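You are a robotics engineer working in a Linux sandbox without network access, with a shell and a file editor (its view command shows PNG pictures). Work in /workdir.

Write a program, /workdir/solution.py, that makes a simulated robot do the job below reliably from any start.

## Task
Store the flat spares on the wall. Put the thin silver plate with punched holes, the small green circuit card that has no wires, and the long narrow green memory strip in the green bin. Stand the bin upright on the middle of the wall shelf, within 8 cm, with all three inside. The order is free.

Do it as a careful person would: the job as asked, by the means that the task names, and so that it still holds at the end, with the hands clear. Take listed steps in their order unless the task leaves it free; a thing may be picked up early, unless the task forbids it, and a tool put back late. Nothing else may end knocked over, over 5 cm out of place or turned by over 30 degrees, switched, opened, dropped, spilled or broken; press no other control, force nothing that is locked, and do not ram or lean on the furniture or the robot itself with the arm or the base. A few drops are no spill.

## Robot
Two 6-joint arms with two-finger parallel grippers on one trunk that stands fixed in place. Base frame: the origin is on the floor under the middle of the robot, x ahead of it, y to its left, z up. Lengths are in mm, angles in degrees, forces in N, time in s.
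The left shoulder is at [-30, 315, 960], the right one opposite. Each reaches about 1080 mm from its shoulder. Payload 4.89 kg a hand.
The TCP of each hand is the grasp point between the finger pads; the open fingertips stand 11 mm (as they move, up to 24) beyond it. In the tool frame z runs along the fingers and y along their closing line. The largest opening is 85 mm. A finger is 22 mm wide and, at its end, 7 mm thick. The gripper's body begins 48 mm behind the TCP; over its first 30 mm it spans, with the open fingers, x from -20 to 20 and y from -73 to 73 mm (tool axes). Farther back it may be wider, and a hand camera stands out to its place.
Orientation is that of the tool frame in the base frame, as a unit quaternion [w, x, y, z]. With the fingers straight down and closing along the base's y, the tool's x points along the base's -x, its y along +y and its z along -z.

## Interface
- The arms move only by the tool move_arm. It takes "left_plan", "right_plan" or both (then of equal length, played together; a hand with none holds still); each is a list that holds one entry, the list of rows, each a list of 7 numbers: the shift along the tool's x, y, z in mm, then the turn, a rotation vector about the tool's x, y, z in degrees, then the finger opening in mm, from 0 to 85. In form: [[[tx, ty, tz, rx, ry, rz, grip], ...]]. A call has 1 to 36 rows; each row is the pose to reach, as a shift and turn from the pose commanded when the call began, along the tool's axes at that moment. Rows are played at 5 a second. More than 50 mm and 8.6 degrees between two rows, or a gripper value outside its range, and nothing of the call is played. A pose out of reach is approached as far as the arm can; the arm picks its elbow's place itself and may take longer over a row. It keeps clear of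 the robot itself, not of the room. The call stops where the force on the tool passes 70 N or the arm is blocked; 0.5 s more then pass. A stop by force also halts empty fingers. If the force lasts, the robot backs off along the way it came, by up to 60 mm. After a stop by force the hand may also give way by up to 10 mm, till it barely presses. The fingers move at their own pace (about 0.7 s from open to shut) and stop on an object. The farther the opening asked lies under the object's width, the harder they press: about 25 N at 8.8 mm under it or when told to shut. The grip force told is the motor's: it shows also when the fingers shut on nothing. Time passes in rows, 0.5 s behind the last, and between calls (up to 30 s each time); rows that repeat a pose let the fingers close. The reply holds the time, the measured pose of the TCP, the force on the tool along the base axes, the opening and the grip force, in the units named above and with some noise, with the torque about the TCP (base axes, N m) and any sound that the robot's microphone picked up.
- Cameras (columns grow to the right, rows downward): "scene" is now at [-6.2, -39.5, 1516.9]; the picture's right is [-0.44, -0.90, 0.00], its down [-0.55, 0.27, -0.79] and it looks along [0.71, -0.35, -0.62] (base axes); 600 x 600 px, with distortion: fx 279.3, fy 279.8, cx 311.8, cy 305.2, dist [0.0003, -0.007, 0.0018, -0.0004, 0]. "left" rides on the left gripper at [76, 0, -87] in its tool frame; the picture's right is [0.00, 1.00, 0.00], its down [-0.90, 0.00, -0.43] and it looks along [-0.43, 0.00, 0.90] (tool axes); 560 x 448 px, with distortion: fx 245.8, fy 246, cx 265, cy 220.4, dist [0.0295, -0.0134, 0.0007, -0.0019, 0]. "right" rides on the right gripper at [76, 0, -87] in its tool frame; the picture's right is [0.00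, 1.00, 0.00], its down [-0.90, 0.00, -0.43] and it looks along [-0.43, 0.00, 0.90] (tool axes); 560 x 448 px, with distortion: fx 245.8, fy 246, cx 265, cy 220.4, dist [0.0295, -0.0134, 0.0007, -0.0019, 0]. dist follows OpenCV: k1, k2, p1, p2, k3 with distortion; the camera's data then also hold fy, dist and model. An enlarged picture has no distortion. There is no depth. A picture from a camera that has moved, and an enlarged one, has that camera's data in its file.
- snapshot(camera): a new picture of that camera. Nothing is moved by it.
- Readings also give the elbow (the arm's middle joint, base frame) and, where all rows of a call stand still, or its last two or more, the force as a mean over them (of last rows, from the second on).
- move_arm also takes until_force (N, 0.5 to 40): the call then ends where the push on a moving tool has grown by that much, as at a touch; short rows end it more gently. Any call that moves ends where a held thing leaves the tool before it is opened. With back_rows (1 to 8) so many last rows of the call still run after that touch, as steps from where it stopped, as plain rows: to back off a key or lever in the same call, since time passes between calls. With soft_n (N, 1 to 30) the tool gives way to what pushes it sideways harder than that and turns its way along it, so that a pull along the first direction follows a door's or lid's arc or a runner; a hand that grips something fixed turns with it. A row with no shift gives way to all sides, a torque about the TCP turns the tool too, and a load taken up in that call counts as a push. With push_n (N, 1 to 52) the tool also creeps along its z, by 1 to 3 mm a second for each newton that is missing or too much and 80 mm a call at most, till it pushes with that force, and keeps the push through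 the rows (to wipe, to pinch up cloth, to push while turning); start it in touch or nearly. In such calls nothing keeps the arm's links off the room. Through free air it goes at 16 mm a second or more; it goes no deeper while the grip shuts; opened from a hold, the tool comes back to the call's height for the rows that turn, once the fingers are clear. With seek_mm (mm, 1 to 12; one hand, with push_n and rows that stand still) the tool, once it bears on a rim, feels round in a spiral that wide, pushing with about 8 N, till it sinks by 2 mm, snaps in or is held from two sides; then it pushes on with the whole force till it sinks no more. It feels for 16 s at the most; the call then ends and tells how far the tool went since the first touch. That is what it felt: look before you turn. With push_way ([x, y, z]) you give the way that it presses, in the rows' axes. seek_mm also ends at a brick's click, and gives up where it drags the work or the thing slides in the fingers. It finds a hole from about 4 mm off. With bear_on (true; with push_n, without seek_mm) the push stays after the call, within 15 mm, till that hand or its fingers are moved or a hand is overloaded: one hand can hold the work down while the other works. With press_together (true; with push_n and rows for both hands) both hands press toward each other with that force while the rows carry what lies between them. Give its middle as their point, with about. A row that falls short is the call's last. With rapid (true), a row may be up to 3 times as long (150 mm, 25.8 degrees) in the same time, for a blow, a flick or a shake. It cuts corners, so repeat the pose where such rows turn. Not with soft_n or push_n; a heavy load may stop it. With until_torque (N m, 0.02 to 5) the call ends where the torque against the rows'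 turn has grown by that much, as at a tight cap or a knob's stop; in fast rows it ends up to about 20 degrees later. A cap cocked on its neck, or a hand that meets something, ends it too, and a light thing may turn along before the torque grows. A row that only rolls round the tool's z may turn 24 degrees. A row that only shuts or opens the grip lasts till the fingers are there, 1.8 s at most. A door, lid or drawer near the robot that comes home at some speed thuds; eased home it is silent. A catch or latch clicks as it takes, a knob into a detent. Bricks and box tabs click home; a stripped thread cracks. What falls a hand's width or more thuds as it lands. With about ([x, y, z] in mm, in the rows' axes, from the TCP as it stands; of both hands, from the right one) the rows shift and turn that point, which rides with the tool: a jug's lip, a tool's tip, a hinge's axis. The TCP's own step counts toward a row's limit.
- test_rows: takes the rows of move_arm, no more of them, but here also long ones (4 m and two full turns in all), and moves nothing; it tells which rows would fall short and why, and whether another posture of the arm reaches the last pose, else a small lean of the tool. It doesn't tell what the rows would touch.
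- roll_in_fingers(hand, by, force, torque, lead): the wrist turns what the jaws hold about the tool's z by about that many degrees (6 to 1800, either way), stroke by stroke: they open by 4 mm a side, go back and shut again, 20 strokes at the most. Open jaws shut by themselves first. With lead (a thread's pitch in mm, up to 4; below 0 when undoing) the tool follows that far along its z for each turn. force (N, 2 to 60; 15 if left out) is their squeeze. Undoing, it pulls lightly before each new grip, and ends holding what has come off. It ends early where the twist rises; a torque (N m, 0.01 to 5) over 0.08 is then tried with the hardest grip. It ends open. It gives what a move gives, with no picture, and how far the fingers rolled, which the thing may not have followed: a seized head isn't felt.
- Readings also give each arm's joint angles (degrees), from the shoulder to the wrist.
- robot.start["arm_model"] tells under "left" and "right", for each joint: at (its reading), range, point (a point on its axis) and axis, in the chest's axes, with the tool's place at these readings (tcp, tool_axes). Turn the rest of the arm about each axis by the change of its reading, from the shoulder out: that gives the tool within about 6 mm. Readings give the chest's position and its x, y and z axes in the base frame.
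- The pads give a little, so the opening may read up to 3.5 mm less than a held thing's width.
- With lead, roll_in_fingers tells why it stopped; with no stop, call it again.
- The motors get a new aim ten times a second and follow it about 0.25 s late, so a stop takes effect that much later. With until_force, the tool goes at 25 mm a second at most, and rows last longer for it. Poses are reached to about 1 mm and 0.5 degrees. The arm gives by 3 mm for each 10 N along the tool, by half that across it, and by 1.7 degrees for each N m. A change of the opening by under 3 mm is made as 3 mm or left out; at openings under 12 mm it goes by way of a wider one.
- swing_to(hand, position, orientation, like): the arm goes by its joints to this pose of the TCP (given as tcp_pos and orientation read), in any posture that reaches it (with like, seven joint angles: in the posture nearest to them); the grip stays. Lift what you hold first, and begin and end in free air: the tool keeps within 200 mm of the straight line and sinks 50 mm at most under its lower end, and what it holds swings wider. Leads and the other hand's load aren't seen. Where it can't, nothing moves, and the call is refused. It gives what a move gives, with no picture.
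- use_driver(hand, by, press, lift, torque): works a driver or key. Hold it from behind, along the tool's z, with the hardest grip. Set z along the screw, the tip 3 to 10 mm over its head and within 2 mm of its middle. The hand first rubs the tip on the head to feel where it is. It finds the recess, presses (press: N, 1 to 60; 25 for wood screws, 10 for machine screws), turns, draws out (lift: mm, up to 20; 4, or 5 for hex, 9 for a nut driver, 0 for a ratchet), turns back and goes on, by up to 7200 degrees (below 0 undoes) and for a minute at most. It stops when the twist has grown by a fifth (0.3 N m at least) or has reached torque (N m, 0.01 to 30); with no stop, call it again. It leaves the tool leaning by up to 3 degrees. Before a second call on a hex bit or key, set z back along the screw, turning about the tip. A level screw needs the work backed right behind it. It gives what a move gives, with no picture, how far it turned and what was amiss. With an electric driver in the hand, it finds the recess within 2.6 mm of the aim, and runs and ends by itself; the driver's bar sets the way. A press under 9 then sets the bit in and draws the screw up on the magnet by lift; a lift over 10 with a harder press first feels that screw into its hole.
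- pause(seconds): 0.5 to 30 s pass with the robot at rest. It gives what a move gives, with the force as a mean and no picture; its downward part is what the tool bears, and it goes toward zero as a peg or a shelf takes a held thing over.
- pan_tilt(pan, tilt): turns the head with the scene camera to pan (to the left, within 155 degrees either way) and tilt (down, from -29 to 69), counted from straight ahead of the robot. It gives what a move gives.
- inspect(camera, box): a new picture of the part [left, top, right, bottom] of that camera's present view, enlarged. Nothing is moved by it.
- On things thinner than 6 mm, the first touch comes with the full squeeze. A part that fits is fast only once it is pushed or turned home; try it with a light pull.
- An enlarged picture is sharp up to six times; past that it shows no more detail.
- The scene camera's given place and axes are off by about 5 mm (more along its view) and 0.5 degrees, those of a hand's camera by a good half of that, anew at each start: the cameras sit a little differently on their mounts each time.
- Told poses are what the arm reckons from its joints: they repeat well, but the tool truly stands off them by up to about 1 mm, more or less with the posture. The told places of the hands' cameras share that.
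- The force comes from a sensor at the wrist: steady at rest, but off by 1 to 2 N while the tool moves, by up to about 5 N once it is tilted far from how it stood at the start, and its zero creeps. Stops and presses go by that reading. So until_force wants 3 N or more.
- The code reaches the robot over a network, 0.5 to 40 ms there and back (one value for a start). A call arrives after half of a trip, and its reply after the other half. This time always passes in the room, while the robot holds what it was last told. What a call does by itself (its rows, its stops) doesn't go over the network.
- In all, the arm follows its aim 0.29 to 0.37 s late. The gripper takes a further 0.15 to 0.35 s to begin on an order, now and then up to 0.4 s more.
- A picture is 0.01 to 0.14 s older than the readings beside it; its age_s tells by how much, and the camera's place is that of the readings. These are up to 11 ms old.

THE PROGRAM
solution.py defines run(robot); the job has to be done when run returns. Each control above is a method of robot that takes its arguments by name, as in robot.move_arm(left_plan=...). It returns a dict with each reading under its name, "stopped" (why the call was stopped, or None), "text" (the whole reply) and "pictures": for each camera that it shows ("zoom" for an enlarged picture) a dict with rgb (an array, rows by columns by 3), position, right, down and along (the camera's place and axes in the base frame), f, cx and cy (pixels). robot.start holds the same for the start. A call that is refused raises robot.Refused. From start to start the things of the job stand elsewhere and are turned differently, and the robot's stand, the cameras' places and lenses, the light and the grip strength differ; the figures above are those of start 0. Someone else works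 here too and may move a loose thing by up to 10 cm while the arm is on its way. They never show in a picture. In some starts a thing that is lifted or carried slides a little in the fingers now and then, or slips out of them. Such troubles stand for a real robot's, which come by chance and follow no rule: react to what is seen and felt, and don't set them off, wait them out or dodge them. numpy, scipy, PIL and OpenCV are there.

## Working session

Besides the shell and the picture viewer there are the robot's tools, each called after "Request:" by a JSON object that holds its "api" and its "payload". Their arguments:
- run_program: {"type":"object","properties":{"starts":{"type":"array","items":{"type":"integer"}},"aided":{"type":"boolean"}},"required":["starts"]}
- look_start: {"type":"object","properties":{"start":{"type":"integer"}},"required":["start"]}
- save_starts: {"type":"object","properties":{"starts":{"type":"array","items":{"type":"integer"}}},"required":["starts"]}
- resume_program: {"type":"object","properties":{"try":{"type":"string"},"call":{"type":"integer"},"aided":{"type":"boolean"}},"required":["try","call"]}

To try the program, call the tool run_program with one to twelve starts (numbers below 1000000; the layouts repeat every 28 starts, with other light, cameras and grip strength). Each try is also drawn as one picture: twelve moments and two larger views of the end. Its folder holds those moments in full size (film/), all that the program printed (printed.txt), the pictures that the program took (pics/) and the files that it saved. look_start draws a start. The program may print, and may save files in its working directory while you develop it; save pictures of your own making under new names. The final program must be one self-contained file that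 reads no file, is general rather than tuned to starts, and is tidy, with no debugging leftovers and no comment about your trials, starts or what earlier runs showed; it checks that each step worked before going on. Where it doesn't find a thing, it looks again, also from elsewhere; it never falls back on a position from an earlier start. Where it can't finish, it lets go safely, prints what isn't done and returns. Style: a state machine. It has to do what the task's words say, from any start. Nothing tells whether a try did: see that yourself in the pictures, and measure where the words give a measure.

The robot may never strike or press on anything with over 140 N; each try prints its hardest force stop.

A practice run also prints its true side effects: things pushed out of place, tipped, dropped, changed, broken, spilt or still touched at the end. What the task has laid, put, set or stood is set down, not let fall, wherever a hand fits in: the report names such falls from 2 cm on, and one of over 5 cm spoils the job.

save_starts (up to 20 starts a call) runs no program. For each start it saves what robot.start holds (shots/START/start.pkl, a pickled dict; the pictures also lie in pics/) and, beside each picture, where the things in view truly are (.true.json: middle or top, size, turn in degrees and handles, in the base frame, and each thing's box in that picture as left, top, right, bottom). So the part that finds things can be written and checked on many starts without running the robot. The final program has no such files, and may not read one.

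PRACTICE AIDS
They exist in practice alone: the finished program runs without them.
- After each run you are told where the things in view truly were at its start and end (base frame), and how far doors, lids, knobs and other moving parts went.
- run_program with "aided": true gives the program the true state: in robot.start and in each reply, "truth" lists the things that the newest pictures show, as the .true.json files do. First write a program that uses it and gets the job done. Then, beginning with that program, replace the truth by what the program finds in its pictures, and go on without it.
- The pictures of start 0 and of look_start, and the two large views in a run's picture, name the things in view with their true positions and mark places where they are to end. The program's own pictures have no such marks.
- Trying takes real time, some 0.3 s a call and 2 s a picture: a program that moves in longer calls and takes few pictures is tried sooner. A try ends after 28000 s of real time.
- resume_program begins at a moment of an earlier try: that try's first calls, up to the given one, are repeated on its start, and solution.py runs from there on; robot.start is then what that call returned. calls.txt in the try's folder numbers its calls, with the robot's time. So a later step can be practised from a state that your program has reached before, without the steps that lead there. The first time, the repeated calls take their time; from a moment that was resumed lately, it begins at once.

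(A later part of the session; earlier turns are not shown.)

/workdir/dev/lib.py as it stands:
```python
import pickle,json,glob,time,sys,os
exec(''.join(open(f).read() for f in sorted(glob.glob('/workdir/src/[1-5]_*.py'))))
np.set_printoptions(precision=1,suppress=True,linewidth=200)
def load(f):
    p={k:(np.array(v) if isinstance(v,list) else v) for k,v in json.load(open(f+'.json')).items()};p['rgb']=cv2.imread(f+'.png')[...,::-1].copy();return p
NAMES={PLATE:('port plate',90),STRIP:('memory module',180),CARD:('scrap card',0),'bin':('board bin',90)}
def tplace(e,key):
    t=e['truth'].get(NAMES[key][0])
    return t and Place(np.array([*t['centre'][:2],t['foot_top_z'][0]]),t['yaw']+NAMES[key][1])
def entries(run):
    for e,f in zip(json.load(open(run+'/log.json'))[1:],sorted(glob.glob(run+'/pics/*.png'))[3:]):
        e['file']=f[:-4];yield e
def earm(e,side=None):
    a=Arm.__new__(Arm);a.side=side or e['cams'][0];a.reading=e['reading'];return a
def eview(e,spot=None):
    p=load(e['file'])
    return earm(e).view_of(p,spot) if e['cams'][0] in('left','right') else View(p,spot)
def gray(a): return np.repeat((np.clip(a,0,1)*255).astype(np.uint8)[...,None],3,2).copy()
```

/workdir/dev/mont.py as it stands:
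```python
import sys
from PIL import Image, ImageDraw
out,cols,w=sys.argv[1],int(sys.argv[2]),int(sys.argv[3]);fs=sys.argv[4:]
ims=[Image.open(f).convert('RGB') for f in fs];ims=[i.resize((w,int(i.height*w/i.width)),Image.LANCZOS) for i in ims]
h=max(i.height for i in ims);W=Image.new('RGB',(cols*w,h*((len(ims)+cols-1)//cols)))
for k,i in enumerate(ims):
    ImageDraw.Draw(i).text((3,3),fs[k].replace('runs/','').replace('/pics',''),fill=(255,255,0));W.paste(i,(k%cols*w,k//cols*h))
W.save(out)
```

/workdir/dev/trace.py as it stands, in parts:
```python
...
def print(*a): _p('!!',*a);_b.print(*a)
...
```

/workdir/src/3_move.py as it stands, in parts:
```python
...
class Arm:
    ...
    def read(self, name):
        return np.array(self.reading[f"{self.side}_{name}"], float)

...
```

Request:
{"api": "run_program", "payload": {"starts": [35,37,40,53,13,14,18,27], "aided": true}}

```text
start 35: the program ran to its end; ended at 274 s after 121 calls; force stops 0; side effects: none; picture: runs/020_start35/film.png
truly, at the start (base frame, mm): port plate middle [442.0, 84.0, 761.0], turned 128.0 degrees; board bin middle [430.0, -170.0, 802.0], turned 0.0 degrees; scrap card middle [449.0, -399.0, 766.0], turned -23.0 degrees; memory module middle [345.0, -406.0, 761.0], turned 63.0 degrees; parts shelf top [900.0, -180.0, 1198.0], turned -90.0 degrees
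truly, at the end (base frame, mm): port plate middle [907.0, -180.0, 1203.0], turned 1.0 degrees; board bin middle [904.0, -182.0, 1240.0], turned 1.0 degrees; scrap card middle [905.0, -144.0, 1214.0], turned -90.0 degrees; memory module middle [905.0, -191.0, 1206.0], turned 92.0 degrees
truly, parts that move: supply rocker switch turns from -11 (shut) to 11 (open) degrees: -11 at the start, -11 to -11 on the way, -11 at the end
Done: all three spares are in the bin on the shelf.
findS surv chooP measE apprP shifP apprP gripP carrP layP checP chooP measE apprP shifP apprP gripP carrP layP checP chooP measE apprP shifP apprP gripP carrP layP checP chooP checC apprB gripB carrB stanB checB fini

start 37: the program ran to its end; ended at 284 s after 134 calls; force stops 0; side effects: none; picture: runs/020_start37/film.png
truly, at the start (base frame, mm): port plate middle [815.0, -119.0, 761.0], turned 162.0 degrees; board bin middle [608.0, -353.0, 802.0], turned -45.0 degrees; scrap card middle [419.0, -637.0, 766.0], turned 46.0 degrees; memory module middle [381.0, -457.0, 761.0], turned 76.0 degrees; parts shelf top [934.0, -693.0, 1198.0], turned -135.0 degrees
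truly, at the end (base frame, mm): port plate middle [946.0, -686.0, 1203.0], turned 131.0 degrees; board bin middle [932.0, -691.0, 1240.0], turned -45.0 degrees; scrap card middle [950.0, -644.0, 1212.0], turned -126.0 degrees; memory module middle [960.0, -679.0, 1206.0], turned -149.0 degrees
truly, parts that move: supply rocker switch turns from -11 (shut) to 11 (open) degrees: -11 at the start, -11 to -11 on the way, -11 at the end; supply fan wheel turns from 0 (shut) to 360 (open) degrees: 0 at the start, 0 to 0 on the way, 0 at the end
Done: all three spares are in the bin on the shelf.
findS surv chooP measE apprP shifP apprP apprP shifP apprP gripP carrP layP checP chooP measE apprP shifP apprP gripP carrP layP checP chooP measE apprP shifP apprP gripP carrP layP checP chooP checC apprB gripB carrB stanB checB fini

start 40: the program ran to its end; ended at 326 s after 159 calls; force stops 0; side effects: none; picture: runs/020_start40/film.png
truly, at the start (base frame, mm): port plate middle [426.0, 232.0, 761.0], turned 40.0 degrees; board bin middle [380.0, -120.0, 802.0], turned 0.0 degrees; scrap card middle [419.0, -599.0, 766.0], turned -53.0 degrees; memory module middle [446.0, -430.0, 761.0], turned 97.0 degrees; parts shelf top [850.0, -130.0, 1198.0], turned -90.0 degrees
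truly, at the end (base frame, mm): port plate middle [879.0, -144.0, 1203.0], turned 16.0 degrees; board bin middle [851.0, -130.0, 1240.0], turned 0.0 degrees; scrap card middle [882.0, -113.0, 1211.0], turned -69.0 degrees; memory module middle [898.0, -159.0, 1215.0], turned 100.0 degrees
truly, parts that move: supply rocker switch turns from -11 (shut) to 11 (open) degrees: -11 at the start, -11 to -11 on the way, -11 at the end; supply fan wheel turns from 0 (shut) to 360 (open) degrees: 0 at the start, 0 to 0 on the way, 0 at the end; ctrl key slides from 0 (shut) to 4 (open) mm: -0 at the start, -0 to -0 on the way, -0 at the end; compact computer power key slides from 0 (shut) to 3 (open) mm: -0 at the start, -0 to -0 on the way, -0 at the end
The memory strip lies where no hand gets at it.
Done: all three spares are in the bin on the shelf.
findS surv chooP measE apprP shifP apprP gripP apprP apprP shifP apprP gripP carrP layP checP chooP measE apprP findE apprP chooP measE apprP shifP apprP gripP carrP layP checP chooP measE apprP shifP apprP gripP carrP layP checP chooP checC apprB gripB carrB stanB checB fini

start 53: the program ran to its end; ended at 501 s after 237 calls; force stops 0; side effects: none; picture: runs/020_start53/film.png
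truly, at the start (base frame, mm): port plate middle [469.0, 72.0, 761.0], turned -123.0 degrees; board bin middle [380.0, -120.0, 802.0], turned 0.0 degrees; scrap card middle [456.0, -327.0, 766.0], turned 169.0 degrees; memory module middle [296.0, -319.0, 761.0], turned 112.0 degrees; parts shelf top [850.0, -130.0, 1198.0], turned -90.0 degrees
truly, at the end (base frame, mm): port plate middle [842.0, -135.0, 1203.0], turned 0.0 degrees; board bin middle [844.0, -133.0, 1240.0], turned 1.0 degrees; scrap card middle [843.0, -101.0, 1214.0], turned -90.0 degrees; memory module middle [843.0, -146.0, 1206.0], turned 92.0 degrees
truly, parts that move: ctrl key slides from 0 (shut) to 4 (open) mm: -0 at the start, -0 to -0 on the way, -0 at the end; shift key slides from 0 (shut) to 4 (open) mm: -0 at the start, -0 to -0 on the way, -0 at the end; caps key slides from 0 (shut) to 4 (open) mm: -0 at the start, -0 to -0 on the way, -0 at the end; sys key slides from 0 (shut) to 4 (open) mm: -0 at the start, -0 to -0 on the way, -0 at the end; tab key slides from 0 (shut) to 4 (open) mm: -0 at the start, -0 to -0 on the way, -0 at the end; tick key slides from 0 (shut) to 4 (open) mm: -0 at the start, -0 to -0 on the way, -0 at the end; a key slides from 0 (shut) to 4 (open) mm: -0 at the start, -0 to -0 on the way, -0 at the end; esc key slides from 0 (shut) to 4 (open) mm: -0 at the start, -0 to -0 on the way, -0 at the end
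Done: all three spares are in the bin on the shelf.
findS surv chooP measE apprP shifP apprP gripP apprP apprP shifP apprP gripP carrP layP checP chooP measE apprP findE apprP shifP apprP shifP apprP shifP apprP findP measE apprP shifP apprP shifP apprP gripP carrP layP checP chooP measE apprP shifP apprP gripP apprP gripP apprP gripP apprP shifP apprP gripP carrP layP checP chooP checC apprB gripB carrB stanB checB fini

start 13: the program ran to its end; ended at 314 s after 145 calls; force stops 0; side effects: none; picture: runs/020_start13/film.png
truly, at the start (base frame, mm): port plate middle [349.0, 171.0, 761.0], turned -138.0 degrees; board bin middle [380.0, -120.0, 802.0], turned 0.0 degrees; scrap card middle [389.0, -461.0, 766.0], turned 56.0 degrees; memory module middle [277.0, -315.0, 761.0], turned -104.0 degrees; parts shelf top [850.0, -130.0, 1198.0], turned -90.0 degrees
truly, at the end (base frame, mm): port plate middle [835.0, -130.0, 1203.0], turned -1.0 degrees; board bin middle [838.0, -130.0, 1240.0], turned 0.0 degrees; scrap card middle [836.0, -98.0, 1214.0], turned -92.0 degrees; memory module middle [836.0, -140.0, 1206.0], turned 88.0 degrees; parts shelf top [850.0, -130.0, 1198.0], turned -90.0 degrees
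truly, parts that move: supply rocker switch turns from -11 (shut) to 11 (open) degrees: -11 at the start, -11 to -11 on the way, -11 at the end; ctrl key slides from 0 (shut) to 4 (open) mm: -0 at the start, -0 to -0 on the way, -0 at the end; shift key slides from 0 (shut) to 4 (open) mm: -0 at the start, -0 to -0 on the way, -0 at the end; caps key slides from 0 (shut) to 4 (open) mm: -0 at the start, -0 to -0 on the way, -0 at the end; sys key slides from 0 (shut) to 4 (open) mm: -0 at the start, -0 to -0 on the way, -0 at the end; tab key slides from 0 (shut) to 4 (open) mm: -0 at the start, -0 to -0 on the way, -0 at the end; tick key slides from 0 (shut) to 4 (open) mm: -0 at the start, -0 to -0 on the way, -0 at the end; a key slides from 0 (shut) to 4 (open) mm: -0 at the start, -0 to -0 on the way, -0 at the end
Done: all three spares are in the bin on the shelf.
findS surv chooP measE apprP shifP apprP gripP carrP layP checP chooP measE apprP findE apprP shifP apprP gripP carrP layP checP chooP measE apprP shifP apprP shifP apprP gripP carrP layP checP chooP checC apprB gripB carrB stanB checB fini

start 14: the program ran to its end; ended at 327 s after 155 calls; force stops 0; side effects: none; picture: runs/020_start14/film.png
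truly, at the start (base frame, mm): port plate middle [315.0, 266.0, 761.0], turned 87.0 degrees; board bin middle [380.0, -120.0, 802.0], turned 0.0 degrees; scrap card middle [316.0, -560.0, 766.0], turned -155.0 degrees; memory module middle [373.0, -382.0, 761.0], turned 1.0 degrees; parts shelf top [850.0, -130.0, 1198.0], turned -90.0 degrees
truly, at the end (base frame, mm): port plate middle [847.0, -135.0, 1203.0], turned 0.0 degrees; board bin middle [847.0, -135.0, 1240.0], turned 0.0 degrees; memory module middle [852.0, -147.0, 1206.0], turned 89.0 degrees
truly, parts that move: supply rocker switch turns from -11 (shut) to 11 (open) degrees: -11 at the start, -11 to -11 on the way, -11 at the end; scrap scale tare button slides from 0 (shut) to 2 (open) mm: -0 at the start, -0 to -0 on the way, -0 at the end; supply fan wheel turns from 0 (shut) to 360 (open) degrees: 0 at the start, 0 to 0 on the way, 0 at the end; compact computer power key slides from 0 (shut) to 3 (open) mm: -0 at the start, -0 to -0 on the way, -0 at the end
Done: all three spares are in the bin on the shelf.
findS surv chooP measE apprP shifP apprP apprP shifP apprP gripP carrP layP checP chooP measE apprP findE apprP shifP apprP shifP apprP gripP carrP layP checP chooP measE apprP shifP apprP gripP carrP layP checP chooP checC apprB gripB carrB stanB checB fini

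start 18: the program ran to its end; ended at 311 s after 144 calls; force stops 0; side effects: none; picture: runs/020_start18/film.png
truly, at the start (base frame, mm): port plate middle [331.0, 259.0, 761.0], turned 27.0 degrees; board bin middle [380.0, -120.0, 802.0], turned 0.0 degrees; scrap card middle [306.0, -525.0, 766.0], turned 63.0 degrees; memory module middle [288.0, -324.0, 761.0], turned -97.0 degrees; parts shelf top [850.0, -130.0, 1198.0], turned -90.0 degrees
truly, at the end (base frame, mm): port plate middle [848.0, -127.0, 1203.0], turned 2.0 degrees; board bin middle [848.0, -130.0, 1240.0], turned 1.0 degrees; scrap card middle [847.0, -95.0, 1214.0], turned -90.0 degrees; memory module middle [845.0, -140.0, 1206.0], turned 91.0 degrees
truly, parts that move: supply rocker switch turns from -11 (shut) to 11 (open) degrees: -11 at the start, -11 to -11 on the way, -11 at the end; scrap scale tare button slides from 0 (shut) to 2 (open) mm: -0 at the start, -0 to -0 on the way, -0 at the end; compact computer power key slides from 0 (shut) to 3 (open) mm: -0 at the start, -0 to -0 on the way, -0 at the end; ctrl key slides from 0 (shut) to 4 (open) mm: -0 at the start, -0 to -0 on the way, -0 at the end; shift key slides from 0 (shut) to 4 (open) mm: -0 at the start, -0 to -0 on the way, -0 at the end; caps key slides from 0 (shut) to 4 (open) mm: -0 at the start, -0 to -0 on the way, -0 at the end; sys key slides from 0 (shut) to 4 (open) mm: -0 at the start, -0 to -0 on the way, -0 at the end; tab key slides from 0 (shut) to 4 (open) mm: -0 at the start, -0 to -0 on the way, -0 at the end
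Done: all three spares are in the bin on the shelf.
findS surv chooP measE apprP shifP apprP gripP carrP layP checP chooP measE apprP findE apprP shifP apprP gripP carrP layP checP chooP measE apprP shifP apprP shifP apprP gripP carrP layP checP chooP checC apprB gripB carrB stanB checB fini

start 27: the program ran to its end; ended at 391 s after 186 calls; force stops 0; side effects: none; picture: runs/020_start27/film.png
truly, at the start (base frame, mm): port plate middle [423.0, 122.0, 761.0], turned 80.0 degrees; board bin middle [380.0, -120.0, 802.0], turned 0.0 degrees; scrap card middle [428.0, -467.0, 766.0], turned 154.0 degrees; memory module middle [362.0, -360.0, 761.0], turned -54.0 degrees; parts shelf top [850.0, -130.0, 1198.0], turned -90.0 degrees
truly, at the end (base frame, mm): port plate middle [871.0, -145.0, 1203.0], turned -179.0 degrees; board bin middle [836.0, -128.0, 1240.0], turned 0.0 degrees; scrap card middle [875.0, -131.0, 1211.0], turned -82.0 degrees; memory module middle [884.0, -154.0, 1219.0], turned -98.0 degrees
truly, parts that move: supply rocker switch turns from -11 (shut) to 11 (open) degrees: -11 at the start, -11 to -11 on the way, -11 at the end; compact computer power key slides from 0 (shut) to 3 (open) mm: -0 at the start, -0 to -0 on the way, -0 at the end
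The memory strip lies where no hand gets at it.
The memory strip slipped out of the fingers.
Done: all three spares are in the bin on the shelf.
findS surv chooP measE apprP shifP apprP gripP carrP layP checP chooP measE apprP findE apprP chooP measE apprP shifP apprP gripP carrP layP checP chooP measE apprP shifP apprP shifP apprP gripP carrP checP findP measE apprP shifP apprP shifP apprP gripP carrP layP checP chooP checC apprB gripB carrB stanB checB fini
```

```bash
cd /workdir && awk '/== measure_edge/{c++} c>=1' runs/020_start53/trace.txt | grep -v "fit_bin\|    fit \|snapshot" | sed 's/stopped in row//; s/(right hand)//; s/(left hand)//' | cut -c1-130 | awk '/== carry_part/{s=1} /== measure/{s=0} !s' | head -190
```

```text
== measure_edge silver plate cpu 10
     9 t27.8 r n25 [201.8, -11.6, 1015.5] F[0.7, 0.3, 0.0] w85.0/0.1
    find_edge  [226.8, -139.9, 765.7] yaw -89.8 score 0.24 stretch [-180.0, 190.0]
== approach_part silver plate cpu 10
     12 t30.9 r n9 [459.8, 74.9, 926.2] F[0.1, 0.7, 0.6] w85.0/0.1
    identify silver plate [468.1, 75.1, 770.5] yaw 327.1 score 0.86 ERR [-0.9, 3.1, 10.5] 0.1 tilt 0
== shift_part silver plate cpu 12
     15 t33.8 r n2 [466.0, 77.0, 930.8] F[0.1, 1.0, 0.2] w64.4/0.0
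     16 t43.9 r n34 [466.8, 76.8, 781.3] F[0.0, 0.6, 1.4] w64.4/0.0  30 : touch
     17 t46.9 r n6 [467.8, 76.4, 784.4] F[1.7, -0.3, 3.7] w47.9/38.9
     18 t51.8 r n21 [244.7, 80.3, 784.4] F[0.4, 0.9, 1.0] w47.9/38.4
     19 t53.7 r n3 [244.8, 80.3, 784.5] F[0.7, 0.8, 0.0] w63.7/0.0
     20 t55.8 r n7 [244.4, 80.0, 920.0] F[-0.1, 1.2, -0.3] w63.7/0.1
== approach_part silver plate cpu 12
     22 t57.5 r n5 [208.9, 80.2, 920.5] F[0.1, 0.0, -0.8] w85.0/0.0
    find_edge  [227.3, -139.9, 760.2] yaw -89.6 score 0.47 stretch [-320.0, -5.0]
    identify silver plate [244.6, 82.3, 764.9] yaw 0.1 score 0.88 ERR [-3.4, 2.3, 4.9] 0.1 tilt 0
== grip_part silver plate cpu 13
     25 t60.0 r n2 [208.8, 82.3, 920.4] F[-0.1, -0.1, -0.5] w64.4/0.1
     26 t67.2 r n9 [209.2, 82.6, 762.5] F[-0.1, 0.6, -0.1] w64.4/0.0
     27 t69.1 r n3 [209.1, 82.6, 762.5] F[-0.4, 0.6, -0.4] w42.3/0.1
     28 t71.0 r n3 [209.1, 82.6, 762.5] F[-0.7, 0.4, -0.1] w64.4/0.0
     29 t73.2 r n8 [208.3, 82.7, 920.2] F[0.1, 0.0, -0.5] w64.4/0.1
== approach_part silver plate cpu 13
     31 t75.0 r n2 [202.9, 82.6, 920.2] F[-0.3, -0.1, -0.8] w85.0/0.2
    find_edge  [227.8, -139.9, 760.2] yaw -89.4 score 0.48 stretch [-320.0, 0.0]
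    identify silver plate [327.5, 82.1, 766.8] yaw 0.3 score 0.90 ERR [-5.5, 2.1, 6.8] 0.3 tilt 0
== approach_part silver plate cpu 14
     35 t78.4 r n5 [329.7, 82.0, 920.3] F[-0.1, 0.7, -0.8] w85.0/0.1
    identify silver plate [330.5, 82.1, 770.0] yaw 0.4 score 0.88 ERR [-2.5, 2.1, 10.0] 0.4 tilt 0
== shift_part silver plate cpu 15
     38 t80.6 r n2 [328.7, 82.4, 920.3] F[0.5, 0.8, -0.5] w69.3/0.0
     39 t88.3 r n24 [328.9, 81.9, 779.6] F[0.9, 0.0, 0.8] w69.3/0.1  18 : touch
     40 t91.2 r n6 [329.7, 81.8, 784.3] F[1.6, -0.4, 5.4] w47.9/38.5
     41 t94.5 r n13 [243.6, 104.8, 784.9] F[0.9, 0.7, -0.2] w47.9/38.5
     42 t96.2 r n3 [243.5, 104.9, 785.0] F[1.1, 0.6, -0.1] w69.6/0.1
     43 t98.2 r n7 [244.4, 104.9, 919.7] F[0.9, 0.4, -0.2] w69.6/0.2
== approach_part silver plate cpu 15
     45 t100.0 r n5 [208.6, 104.2, 920.4] F[0.0, 0.2, -0.7] w85.0/0.0
    find_edge  [227.3, -139.9, 759.8] yaw -89.4 score 0.43 stretch [-320.0, -30.0]
    identify silver plate [244.7, 107.1, 762.3] yaw 0.5 score 0.85 ERR [-1.3, 2.1, 2.3] 0.5 tilt 0
== grip_part silver plate cpu 16
     48 t102.6 r n2 [206.9, 107.2, 919.2] F[0.0, 0.1, -0.2] w69.3/0.1
     49 t109.7 r n9 [207.9, 107.1, 762.5] F[0.3, 0.2, 0.2] w69.3/0.0
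     50 t111.8 r n3 [207.9, 107.1, 762.7] F[0.5, 0.7, 0.5] w47.9/33.9
== measure_edge memory strip cpu 17
     64 t141.6 r n8 [196.9, -232.4, 1009.6] F[0.6, 0.1, -0.9] w85.0/0.0
    find_edge  [225.8, -139.9, 759.8] yaw -89.6 score 0.23 stretch [10.0, 320.0]
== approach_part memory strip cpu 17
     67 t144.1 r n6 [322.8, -317.2, 960.1] F[0.2, 0.9, 0.3] w85.0/0.0
    identify memory strip [293.9, -316.5, 767.0] yaw 112.4 score 0.90 ERR [-2.1, 2.5, 7.0] 0.4 tilt 0
== find_bench_end memory strip cpu 18
     70 t148.2 r n13 [378.3, -483.8, 1010.3] F[-0.3, -1.1, -1.4] w85.0/0.0
    find_edge  none
     73 t150.3 r n5 [380.8, -634.2, 1009.0] F[-0.5, -0.9, -1.0] w85.0/0.0
    find_edge  none
     76 t152.2 r n5 [381.0, -783.6, 1008.5] F[0.2, -1.0, -1.3] w85.0/0.0
    find_edge  [379.6, -670.3, 759.8] yaw 0.6 score 0.24 stretch [-60.0, 65.0]
== approach_part memory strip cpu 19
     79 t158.0 r n21 [294.1, -319.3, 920.1] F[-0.4, 1.6, 1.4] w85.0/0.0
    identify memory strip [297.6, -315.8, 767.5] yaw 112.4 score 0.89 ERR [1.6, 3.2, 7.5] 0.4 tilt 0
== shift_part memory strip cpu 21
     82 t160.2 r n2 [299.3, -319.8, 920.0] F[-0.5, 1.4, 1.8] w46.5/0.0
     83 t167.7 r n24 [298.9, -319.0, 783.9] F[0.1, 1.2, 2.1] w46.5/0.2  17 : touch
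     84 t171.5 r n6 [298.8, -319.4, 786.6] F[1.1, 1.8, 9.3] w26.2/5.4
     85 t174.0 r n3 [299.1, -319.5, 787.1] F[0.0, 1.5, 1.5] w45.8/0.1
     86 t176.1 r n7 [297.3, -319.0, 917.5] F[-0.6, 1.1, 0.4] w45.8/0.0
== approach_part memory strip cpu 21
     88 t177.7 r n2 [305.7, -334.1, 919.7] F[-0.6, 2.0, 1.2] w84.7/0.1
    identify memory strip [296.3, -315.8, 768.0] yaw 111.8 score 0.89 ERR [1.3, 3.2, 8.0] 0.8 tilt 0
== shift_part memory strip cpu 22
     91 t180.0 r n2 [303.7, -334.2, 919.5] F[-0.1, 1.0, 0.9] w50.8/0.1
     92 t187.6 r n24 [304.1, -334.3, 783.6] F[0.0, 0.9, 1.5] w50.8/0.0  18 : touch
     93 t191.2 r n6 [303.6, -334.4, 786.6] F[-0.4, 1.8, 4.9] w25.9/4.5
     94 t193.5 r n3 [303.5, -334.5, 786.9] F[0.1, 1.8, 1.0] w51.1/0.0
     95 t195.5 r n7 [303.1, -333.6, 917.6] F[-0.4, 1.0, 1.4] w51.1/0.0
== approach_part memory strip cpu 23
     97 t197.4 r n3 [301.9, -330.3, 920.5] F[-0.5, 0.8, 0.5] w85.0/0.1
    identify memory strip [298.8, -312.0, 767.3] yaw 112.8 score 0.89 ERR [0.8, 4.0, 7.3] 0.8 tilt 0
== shift_part memory strip cpu 24
     100 t200.4 r n3 [300.1, -313.7, 919.6] F[-0.1, 1.0, 1.3] w56.3/0.2
     101 t208.0 r n24 [300.5, -314.7, 782.6] F[0.2, 1.3, 1.6] w56.3/0.0  17 : touch
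     102 t211.1 r n6 [299.8, -315.2, 786.7] F[-2.9, 0.5, 8.9] w27.6/3.3  6 : the held thing left the tool; the commanded 
     103 t218.0 r n31 [320.3, -651.4, 788.3] F[-0.4, 1.8, 1.5] w25.2/0.0
     104 t219.9 r n3 [320.2, -651.4, 788.3] F[-0.8, 1.5, 1.7] w56.0/0.1
     105 t222.0 r n7 [319.9, -651.2, 919.4] F[-0.8, 0.6, 1.8] w56.0/0.1
== approach_part memory strip cpu 24
     107 t227.5 r n24 [320.6, -688.4, 920.0] F[0.1, 0.2, -0.3] w85.0/0.1
    find_edge  [379.6, -673.8, 759.9] yaw 0.4 score 0.34 stretch [-90.0, 115.0]
    identify memory strip none
== find_part memory strip cpu 25
     110 t231.4 r n13 [352.7, -649.1, 1039.7] F[0.3, 0.3, -0.2] w85.0/0.0
    find_bin  none
    find memory strip [297.5, -319.0, 759.9] yaw 111.5 score 0.76 ERR [0.5, -3.0, -0.1] 0.5 tilt 0
== measure_edge memory strip cpu 26
     113 t236.3 r n14 [195.3, -231.3, 1009.8] F[0.3, -0.3, -0.9] w85.0/0.0
    find_edge  [226.3, -139.9, 759.9] yaw -89.6 score 0.24 stretch [10.0, 320.0]
== approach_part memory strip cpu 26
     116 t240.7 r n14 [303.8, -332.1, 919.0] F[-1.1, 1.3, 1.4] w85.0/0.0
    identify memory strip [297.6, -311.8, 767.9] yaw 111.6 score 0.89 ERR [0.6, 4.2, 7.9] 0.6 tilt 0
== shift_part memory strip cpu 28
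     119 t243.1 r n3 [298.3, -315.1, 920.3] F[0.0, 1.0, 1.4] w56.0/0.0
     120 t250.9 r n24 [299.1, -313.4, 782.8] F[0.4, 0.9, 2.2] w56.0/0.2  18 : touch
     121 t254.0 r n6 [298.8, -314.1, 787.0] F[0.1, 1.5, 4.9] w23.4/0.0
     122 t256.1 r n3 [298.9, -314.0, 787.2] F[0.0, 1.6, 1.0] w55.6/0.0
     123 t258.2 r n7 [298.6, -313.8, 918.5] F[-1.3, 1.3, 1.3] w55.6/0.0
== approach_part memory strip cpu 28
     125 t259.8 r n2 [304.3, -329.3, 919.5] F[-0.7, 1.3, 1.1] w85.0/0.0
    identify memory strip [300.0, -311.2, 767.9] yaw 111.3 score 0.89 ERR [1.0, 2.8, 7.9] 0.3 tilt 0
== shift_part memory strip cpu 30
     128 t262.7 r n2 [307.8, -328.6, 919.6] F[-0.6, 1.6, 1.1] w56.3/0.1
     129 t270.4 r n24 [307.4, -329.0, 782.5] F[-0.4, 1.2, 2.7] w56.3/0.4  18 : touch
     130 t273.1 r n6 [307.1, -329.3, 785.9] F[-1.0, 1.7, 1.2] w29.0/23.1
     131 t280.0 r n31 [313.2, -670.6, 787.0] F[-0.5, 1.2, 1.5] w29.0/22.9
     132 t281.9 r n3 [313.3, -670.6, 787.0] F[-0.2, 1.3, 1.9] w56.0/0.1
     133 t283.9 r n7 [313.3, -670.7, 919.5] F[-0.1, 0.5, 1.3] w56.0/0.1
== approach_part memory strip cpu 30
     135 t289.5 r n24 [313.6, -691.7, 919.8] F[-0.5, 0.3, -0.5] w84.7/0.1
    find_edge  [379.6, -673.3, 759.8] yaw 0.4 score 0.29 stretch [-90.0, 115.0]
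    identify memory strip [312.7, -657.9, 767.8] yaw 451.0 score 0.87 ERR [-0.3, -4.9, 7.8] -0.0 tilt 0
== grip_part memory strip cpu 31
     138 t291.9 r n2 [313.6, -691.6, 919.9] F[-0.4, 0.6, -0.2] w56.0/0.0
     139 t299.0 r n9 [312.4, -690.6, 764.3] F[-0.5, 0.1, 0.0] w56.0/0.2
     140 t300.9 r n3 [312.4, -690.5, 764.4] F[-0.3, 0.3, -0.2] w29.7/29.1
== measure_edge circuit card cpu 31
     154 t329.5 r n8 [195.8, -236.8, 1010.0] F[1.0, 0.5, -1.0] w85.0/0.0
    find_edge  [225.8, -139.9, 759.8] yaw -89.6 score 0.23 stretch [10.0, 320.0]
== approach_part circuit card cpu 31
     157 t332.8 r n9 [446.9, -323.7, 919.3] F[-0.3, 0.8, 0.1] w85.0/0.0
    identify circuit card [454.0, -324.1, 769.7] yaw 169.8 score 0.90 ERR [-2.0, 2.9, 9.7] 0.8 tilt 0
== shift_part circuit card cpu 33
     160 t335.6 r n2 [452.1, -323.8, 919.3] F[-0.2, 0.5, 0.0] w71.0/0.0
     161 t343.5 r n24 [452.5, -323.7, 779.1] F[0.9, 0.5, 1.0] w71.0/0.6  18 : touch
     162 t346.8 r n6 [453.6, -324.1, 783.0] F[1.8, 1.6, 5.9] w54.9/27.0
     163 t354.7 r n36 [487.8, -635.3, 783.5] F[0.2, -0.8, -2.1] w54.9/26.9
     164 t356.6 r n6 [489.7, -660.4, 785.2] F[-0.3, -0.8, -2.1] w54.9/26.6
     165 t358.2 r n3 [489.7, -660.4, 785.2] F[-0.5, -0.7, -1.8] w71.0/0.0
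     166 t360.3 r n7 [489.3, -660.3, 919.7] F[-0.5, -0.9, -2.2] w71.0/0.0
== approach_part circuit card cpu 33
     168 t362.0 r n5 [490.2, -690.0, 919.4] F[-0.4, 0.8, -0.6] w85.0/0.0
    find_edge  [379.6, -674.8, 759.8] yaw 0.4 score 0.27 stretch [-90.0, 20.0]
    identify circuit card [488.3, -658.1, 762.2] yaw 270.0 score 0.87 ERR [-1.7, -0.1, 2.2] 1.0 tilt 0
== grip_part circuit card cpu 34
     171 t363.8 r n2 [488.6, -691.2, 919.6] F[-0.1, 0.6, -0.1] w71.0/0.0
     172 t370.4 r n9 [488.8, -691.9, 780.9] F[-0.5, 0.2, -0.4] w71.0/0.3  8 : touch 
     173 t371.6 r n3 [488.7, -691.7, 781.0] F[-0.4, 0.5, -0.3] w71.0/0.0
     174 t373.7 r n7 [488.6, -691.8, 919.6] F[-0.8, 0.1, -1.2] w71.0/0.1
== approach_part circuit card cpu 34
     176 t375.0 r n3 [488.0, -690.9, 920.1] F[-0.5, 0.2, -1.2] w85.0/0.0
    find_edge  [379.6, -674.3, 759.8] yaw 0.2 score 0.26 stretch [-95.0, 20.0]
    identify circuit card [488.2, -658.2, 763.9] yaw 269.8 score 0.88 ERR [-1.8, -0.2, 3.9] 0.8 tilt 0
== grip_part circuit card cpu 34
     179 t376.8 r n2 [488.3, -690.5, 919.4] F[0.0, 0.0, -1.4] w76.3/0.1
     180 t383.1 r n9 [488.4, -690.9, 784.5] F[0.4, -0.1, -0.6] w76.3/0.4  8 : touch 
     181 t384.4 r n3 [488.0, -690.7, 784.5] F[0.2, -0.2, -1.5] w76.3/0.1
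     182 t386.5 r n7 [487.4, -690.3, 919.3] F[0.2, -0.4, -1.6] w76.3/0.1
== approach_part circuit card cpu 34
     184 t387.8 r n3 [488.1, -690.6, 920.3] F[0.0, -0.8, -2.2] w85.0/0.0
    find_edge  none
    identify circuit card [487.8, -657.5, 764.9] yaw 270.0 score 0.87 ERR [-2.2, 0.5, 4.9] 1.0 tilt 0
== grip_part circuit card cpu 35
     187 t389.5 r n2 [488.2, -690.6, 920.2] F[-0.4, -0.7, -2.0] w81.2/0.1
     188 t396.0 r n9 [486.8, -690.5, 782.4] F[-0.2, -0.1, -1.3] w81.2/0.1  8 : touch 
     189 t397.3 r n3 [486.8, -690.5, 782.4] F[-0.2, -0.6, -1.0] w81.2/0.1
     190 t399.4 r n7 [486.7, -690.0, 919.3] F[0.2, -0.5, -1.8] w81.2/0.1
== approach_part circuit card cpu 35
     192 t400.9 r n2 [487.9, -660.2, 919.9] F[0.1, -1.7, -2.2] w85.0/0.0
    identify circuit card [487.7, -657.8, 766.3] yaw 269.2 score 0.86 ERR [-2.3, 0.2, 6.3] 0.2 tilt 0
== shift_part circuit card cpu 36
     195 t402.9 r n2 [487.7, -661.3, 920.1] F[0.3, -1.4, -1.9] w81.2/0.1
     196 t410.9 r n24 [488.2, -662.2, 776.3] F[0.3, -0.8, -0.4] w81.2/0.9  18 : touch
     197 t414.4 r n6 [488.3, -660.9, 783.0] F[0.2, 1.2, 5.4] w54.2/27.3
     198 t416.9 r n9 [459.3, -664.4, 783.2] F[-0.7, 0.1, 1.2] w54.2/26.2
     199 t418.8 r n3 [459.2, -664.3, 782.3] F[-0.1, -0.8, -1.5] w81.2/0.1
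     200 t420.9 r n7 [458.9, -664.1, 920.3] F[-0.2, -1.6, -2.2] w81.2/0.1
== approach_part circuit card cpu 36
     202 t422.6 r n5 [459.8, -691.6, 920.0] F[-0.6, 0.6, -1.3] w85.0/0.0
    find_edge  [379.6, -674.8, 760.1] yaw 0.2 score 0.28 stretch [-90.0, -10.0]
    identify circuit card [458.0, -661.8, 762.6] yaw 271.0 score 0.87 ERR [-1.0, -0.8, 2.6] 1.0 tilt 0
== grip_part circuit card cpu 37
     205 t425.0 r n2 [458.7, -692.3, 920.1] F[-0.3, 0.7, -0.7] w81.2/0.1
     206 t432.3 r n9 [458.0, -691.5, 761.0] F[0.0, 0.1, -1.0] w81.2/0.0
     207 t434.6 r n3 [458.0, -691.5, 761.5] F[0.0, 0.1, -0.3] w55.3/35.4
```

```bash
cd /workdir && python3 - <<'E'
exec(open('/workdir/dev/lib.py').read())
es=list(entries('runs/020_start53'))
fs=[e['file']+'.png' for e in es if e['n'] in (77,136,169,203,80,126)]
os.system('python3 dev/mont.py /tmp/m.png 3 560 '+' '.join(fs))
E
python3 - <<'E'
import glob,re,collections
C=collections.Counter()
for f in sorted(glob.glob('/workdir/runs/0[12][0-9]_*/trace.txt')):
    if f<'/workdir/runs/016': continue
    for blk in open(f).read().split('== '):
        if blk.startswith('shift_part'):
            m=re.search(r' n6 .* w([\d.]+)/([\d.]+)',blk)
            name=blk.split()[2]
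            if not m: C[name,'no touch/early']+=1;continue
            w,F=map(float,m.groups());ok=F>12
            C[name,ok]+=1
            if not ok: print(f[14:26],name,m.group(0))
print(C)
E
```

```text
016_start0/t plate  n6 [832.1, -60.9, 786.4] F[-1.1, 0.9, 4.4] w42.8/1.3
016_start0/t strip  n6 [375.9, -739.3, 786.1] F[-0.2, 3.8, 5.3] w29.3/9.0
016_start11/ strip  n6 [351.2, -433.8, 786.3] F[1.8, 1.2, 5.6] w29.3/10.6
016_start13/ strip  n6 [275.9, -340.6, 785.2] F[0.6, -1.6, 4.0] w29.6/11.2
017_start0/t strip  n6 [376.8, -739.0, 786.2] F[-0.7, 1.8, 4.2] w29.3/8.8
017_start0/t card  n6 [387.5, -414.4, 783.1] F[2.8, -0.4, 5.1] w54.7/11.9
017_start11/ strip  n6 [312.6, -498.2, 786.3] F[-2.6, -0.7, 6.4] w29.6/10.9
017_start16/ strip  n6 [456.3, -475.3, 786.1] F[0.0, -0.7, 4.7] w29.2/11.7
017_start2/t plate  n6 [402.1, 2.0, 787.0] F[2.8, 0.7, 6.4] w42.8/2.2
017_start2/t strip  n6 [402.0, -667.7, 786.0] F[0.5, -0.8, 4.0] w29.3/10.7
017_start22/ strip  n6 [343.3, -383.0, 786.0] F[0.8, -2.1, 4.2] w29.3/10.5
018_start31/ strip  n6 [411.8, -454.5, 786.1] F[0.4, -0.8, 4.3] w29.3/9.2
018_start31/ strip  n6 [386.5, -428.3, 786.1] F[1.3, 0.3, 4.7] w29.3/10.2
018_start32/ plate  n6 [426.5, 99.9, 784.8] F[-0.2, -0.1, 2.1] w42.9/0.1
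018_start32/ strip  n6 [380.8, -505.0, 786.1] F[1.3, -0.4, 4.6] w29.7/11.2
018_start34/ plate  n6 [442.3, 152.2, 785.1] F[2.2, 1.8, 5.3] w42.5/1.3
018_start34/ strip  n6 [328.0, -499.1, 785.9] F[1.1, 1.0, 3.1] w29.2/8.0
018_start42/ strip  n6 [373.2, -383.1, 786.0] F[0.2, 0.1, 3.4] w29.1/10.6
018_start46/ plate  n6 [326.3, 264.4, 785.0] F[-0.3, -0.2, 0.6] w41.6/0.1
018_start46/ strip  n6 [282.1, -325.0, 785.8] F[0.1, 2.5, 3.5] w29.3/9.8
018_start52/ plate  n6 [778.4, -85.4, 784.7] F[1.7, -1.2, 4.8] w42.5/1.6
018_start8/t card  n6 [378.6, -443.7, 783.2] F[0.4, -0.1, 0.8] w49.1/0.1
018_start8/t card  n6 [398.1, -444.1, 783.2] F[1.2, 0.1, 3.6] w48.8/2.3
018_start8/t card  n6 [378.8, -440.3, 783.5] F[1.8, -1.1, 5.7] w46.4/2.3
018_start8/t card  n6 [397.1, -440.6, 784.4] F[1.5, 0.4, -0.5] w49.1/0.1
020_start13/ strip  n6 [272.7, -312.8, 786.0] F[0.2, -2.7, 5.1] w29.2/11.5
020_start14/ strip  n6 [370.7, -387.2, 785.6] F[0.4, 1.7, 2.9] w29.2/11.5
020_start18/ card  n6 [318.8, -657.4, 782.9] F[0.0, 1.2, 5.6] w48.6/1.0
020_start37/ plate  n6 [817.4, -118.6, 784.3] F[-0.3, 1.1, 4.8] w42.3/0.4
020_start40/ strip  n6 [446.9, -431.6, 786.4] F[-0.5, 1.0, 2.9] w29.2/12.0
020_start53/ strip  n6 [298.8, -319.4, 786.6] F[1.1, 1.8, 9.3] w26.2/5.4
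020_start53/ strip  n6 [303.6, -334.4, 786.6] F[-0.4, 1.8, 4.9] w25.9/4.5
020_start53/ strip  n6 [299.8, -315.2, 786.7] F[-2.9, 0.5, 8.9] w27.6/3.3
020_start53/ strip  n6 [298.8, -314.1, 787.0] F[0.1, 1.5, 4.9] w23.4/0.0
Counter({('plate', True): 38, ('card', True): 28, ('strip', True): 23, ('strip', False): 21, ('plate', False): 7, ('card', False): 6})
```

View /tmp/m.png

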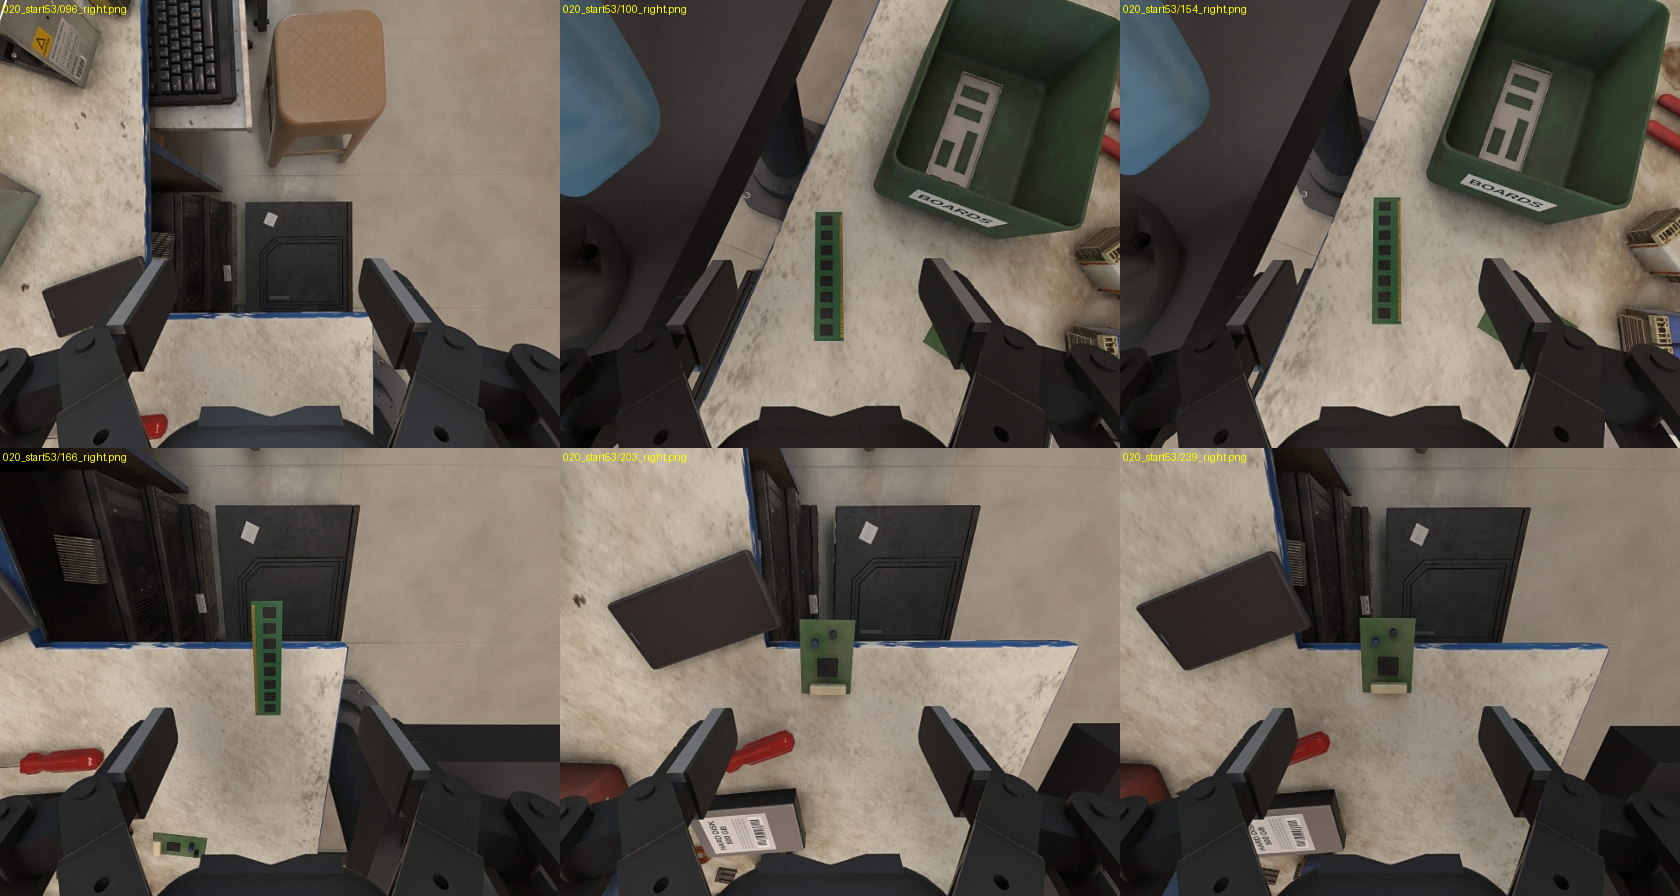

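```bash
cd /workdir && python3 - <<'E'
import glob,re,collections
for f in sorted(glob.glob('/workdir/runs/0[12][0-9]_*/trace.txt')):
    if f<'/workdir/runs/016': continue
    B=open(f).read().split('== ')
    for i,blk in enumerate(B):
        if blk.startswith('shift_part'):
            name=blk.split()[2]
            L=re.findall(r' n(\d+) \[([-\d.]+), ([-\d.]+), ([-\d.]+)\] F\[.*?, .*?, (.*?)\] w([\d.]+)/([\d.]+)',blk)
            k=[j for j,l in enumerate(L) if l[0]=='6'][0]
            e0=re.findall(r'identify.*?\[(.*?)\] yaw ([-\d.]+).*ERR \[(.*?)\]',B[i-1])
            nxt=re.findall(r'identify.*?\[(.*?)\] yaw ([-\d.]+)',B[i+1])
            ok=float(L[k][6])>6
            if (name=='strip' and float(L[k][6])>17) or not ok:
                print(f[14:25],name,L[k-1][1:],'->',L[k][3:],'| seen',e0[0][0][:13],e0[0][1],'err',e0[0][2],'| next',nxt and nxt[0] if not ok else '')
E
```

```text
016_start0/ plate ('832.3', '-61.1', '783.3', '2.5', '61.2', '0.4') -> ('786.4', '4.4', '42.8', '1.3') | seen 825.9, -62.2, 1.6 err -1.1, 0.8, 1.3 | next ('877.2, -7.7, 761.1', '3.9')
016_start5/ strip ('334.8', '-498.6', '784.6', '1.6', '43.2', '0.1') -> ('786.0', '3.9', '29.3', '19.1') | seen 336.1, -498.6 -1.1 err 1.1, -4.6, 5.8 | next 
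016_start5/ strip ('371.6', '-699.3', '784.6', '1.4', '43.2', '0.0') -> ('785.9', '3.4', '29.3', '18.4') | seen 371.8, -698.6 296.9 err -3.2, -2.6, 6.5 | next 
017_start2/ plate ('401.9', '2.1', '783.3', '1.9', '64.4', '0.1') -> ('787.0', '6.4', '42.8', '2.2') | seen 403.2, 0.5, 7 330.4 err -2.8, -1.5, 1.3 | next ('454.1, -12.6, 760.6', '329.7')
018_start32 plate ('425.6', '100.4', '780.9', '1.1', '64.4', '0.3') -> ('784.8', '2.1', '42.9', '0.1') | seen 425.9, 98.8,  123.4 err 2.9, -0.2, 0.7 | next ('470.8, 155.3, 762.2', '131.6')
018_start34 plate ('441.6', '151.2', '781.1', '0.1', '64.3', '0.2') -> ('785.1', '5.3', '42.5', '1.3') | seen 442.9, 153.1, 225.3 err -0.1, -1.9, 0.6 | next ('402.0, 217.7, 759.3', '218.1')
018_start46 plate ('326.2', '264.4', '781.0', '0.6', '64.4', '0.0') -> ('785.0', '0.6', '41.6', '0.1') | seen 327.1, 262.1, 117.1 err -3.9, 3.1, 2.2 | next ('395.0, 327.5, 760.1', '119.4')
018_start52 plate ('777.7', '-85.0', '780.9', '1.2', '64.5', '0.2') -> ('784.7', '4.8', '42.5', '1.6') | seen 778.4, -86.1, 329.3 err 3.4, -0.1, 2.8 | next ('753.7, -155.6, 763.0', '325.9')
018_start8/ card ('378.6', '-443.5', '777.0', '1.3', '71.2', '0.0') -> ('783.2', '0.8', '49.1', '0.1') | seen 389.2, -444.9 353.3 err 4.2, 0.1, -4.4 | next ('389.2, -443.3, 757.3', '353.5')
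018_start8/ card ('398.1', '-444.3', '775.2', '0.1', '76.0', '0.0') -> ('783.2', '3.6', '48.8', '2.3') | seen 389.2, -443.3 353.5 err 4.2, 0.7, -2.7 | next ('387.9, -441.7, 755.5', '353.9')
018_start8/ card ('377.5', '-440.7', '773.3', '0.2', '81.3', '0.4') -> ('783.5', '5.7', '46.4', '2.3') | seen 387.9, -441.7 353.9 err 3.9, 1.3, -4.5 | next ('387.9, -439.7, 755.2', '354.0')
018_start8/ card ('397.1', '-440.9', '773.1', '1.1', '81.3', '0.5') -> ('784.4', '-0.5', '49.1', '0.1') | seen 387.9, -439.7 354.0 err 3.9, 1.3, -4.8 | next ('387.7, -440.2, 756.0', '354.0')
020_start18 card ('318.4', '-657.8', '776.8', '0.0', '71.0', '0.2') -> ('782.9', '5.6', '48.6', '1.0') | seen 318.4, -646.0 271.0 err -2.6, 6.0, -4.3 | next ('316.3, -647.7, 754.8', '271.1')
020_start37 plate ('817.3', '-118.1', '780.1', '2.1', '64.4', '0.1') -> ('784.3', '4.8', '42.3', '0.4') | seen 817.1, -120.0 252.2 err 2.1, -1.0, 0.0 | next ('720.6, -112.9, 760.3', '260.4')
020_start53 strip ('298.9', '-319.0', '783.9', '2.1', '46.5', '0.2') -> ('786.6', '9.3', '26.2', '5.4') | seen 297.6, -315.8 112.4 err 1.6, 3.2, 7.5 | next ('296.3, -315.8, 768.0', '111.8')
020_start53 strip ('304.1', '-334.3', '783.6', '1.5', '50.8', '0.0') -> ('786.6', '4.9', '25.9', '4.5') | seen 296.3, -315.8 111.8 err 1.3, 3.2, 8.0 | next ('298.8, -312.0, 767.3', '112.8')
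020_start53 strip ('300.5', '-314.7', '782.6', '1.6', '56.3', '0.0') -> ('786.7', '8.9', '27.6', '3.3') | seen 298.8, -312.0 112.8 err 0.8, 4.0, 7.3 | next []
020_start53 strip ('299.1', '-313.4', '782.8', '2.2', '56.0', '0.2') -> ('787.0', '4.9', '23.4', '0.0') | seen 297.6, -311.8 111.6 err 0.6, 4.2, 7.9 | next ('300.0, -311.2, 767.9', '111.3')
020_start53 strip ('307.4', '-329.0', '782.5', '2.7', '56.3', '0.4') -> ('785.9', '1.2', '29.0', '23.1') | seen 300.0, -311.2 111.3 err 1.0, 2.8, 7.9 | next 
```

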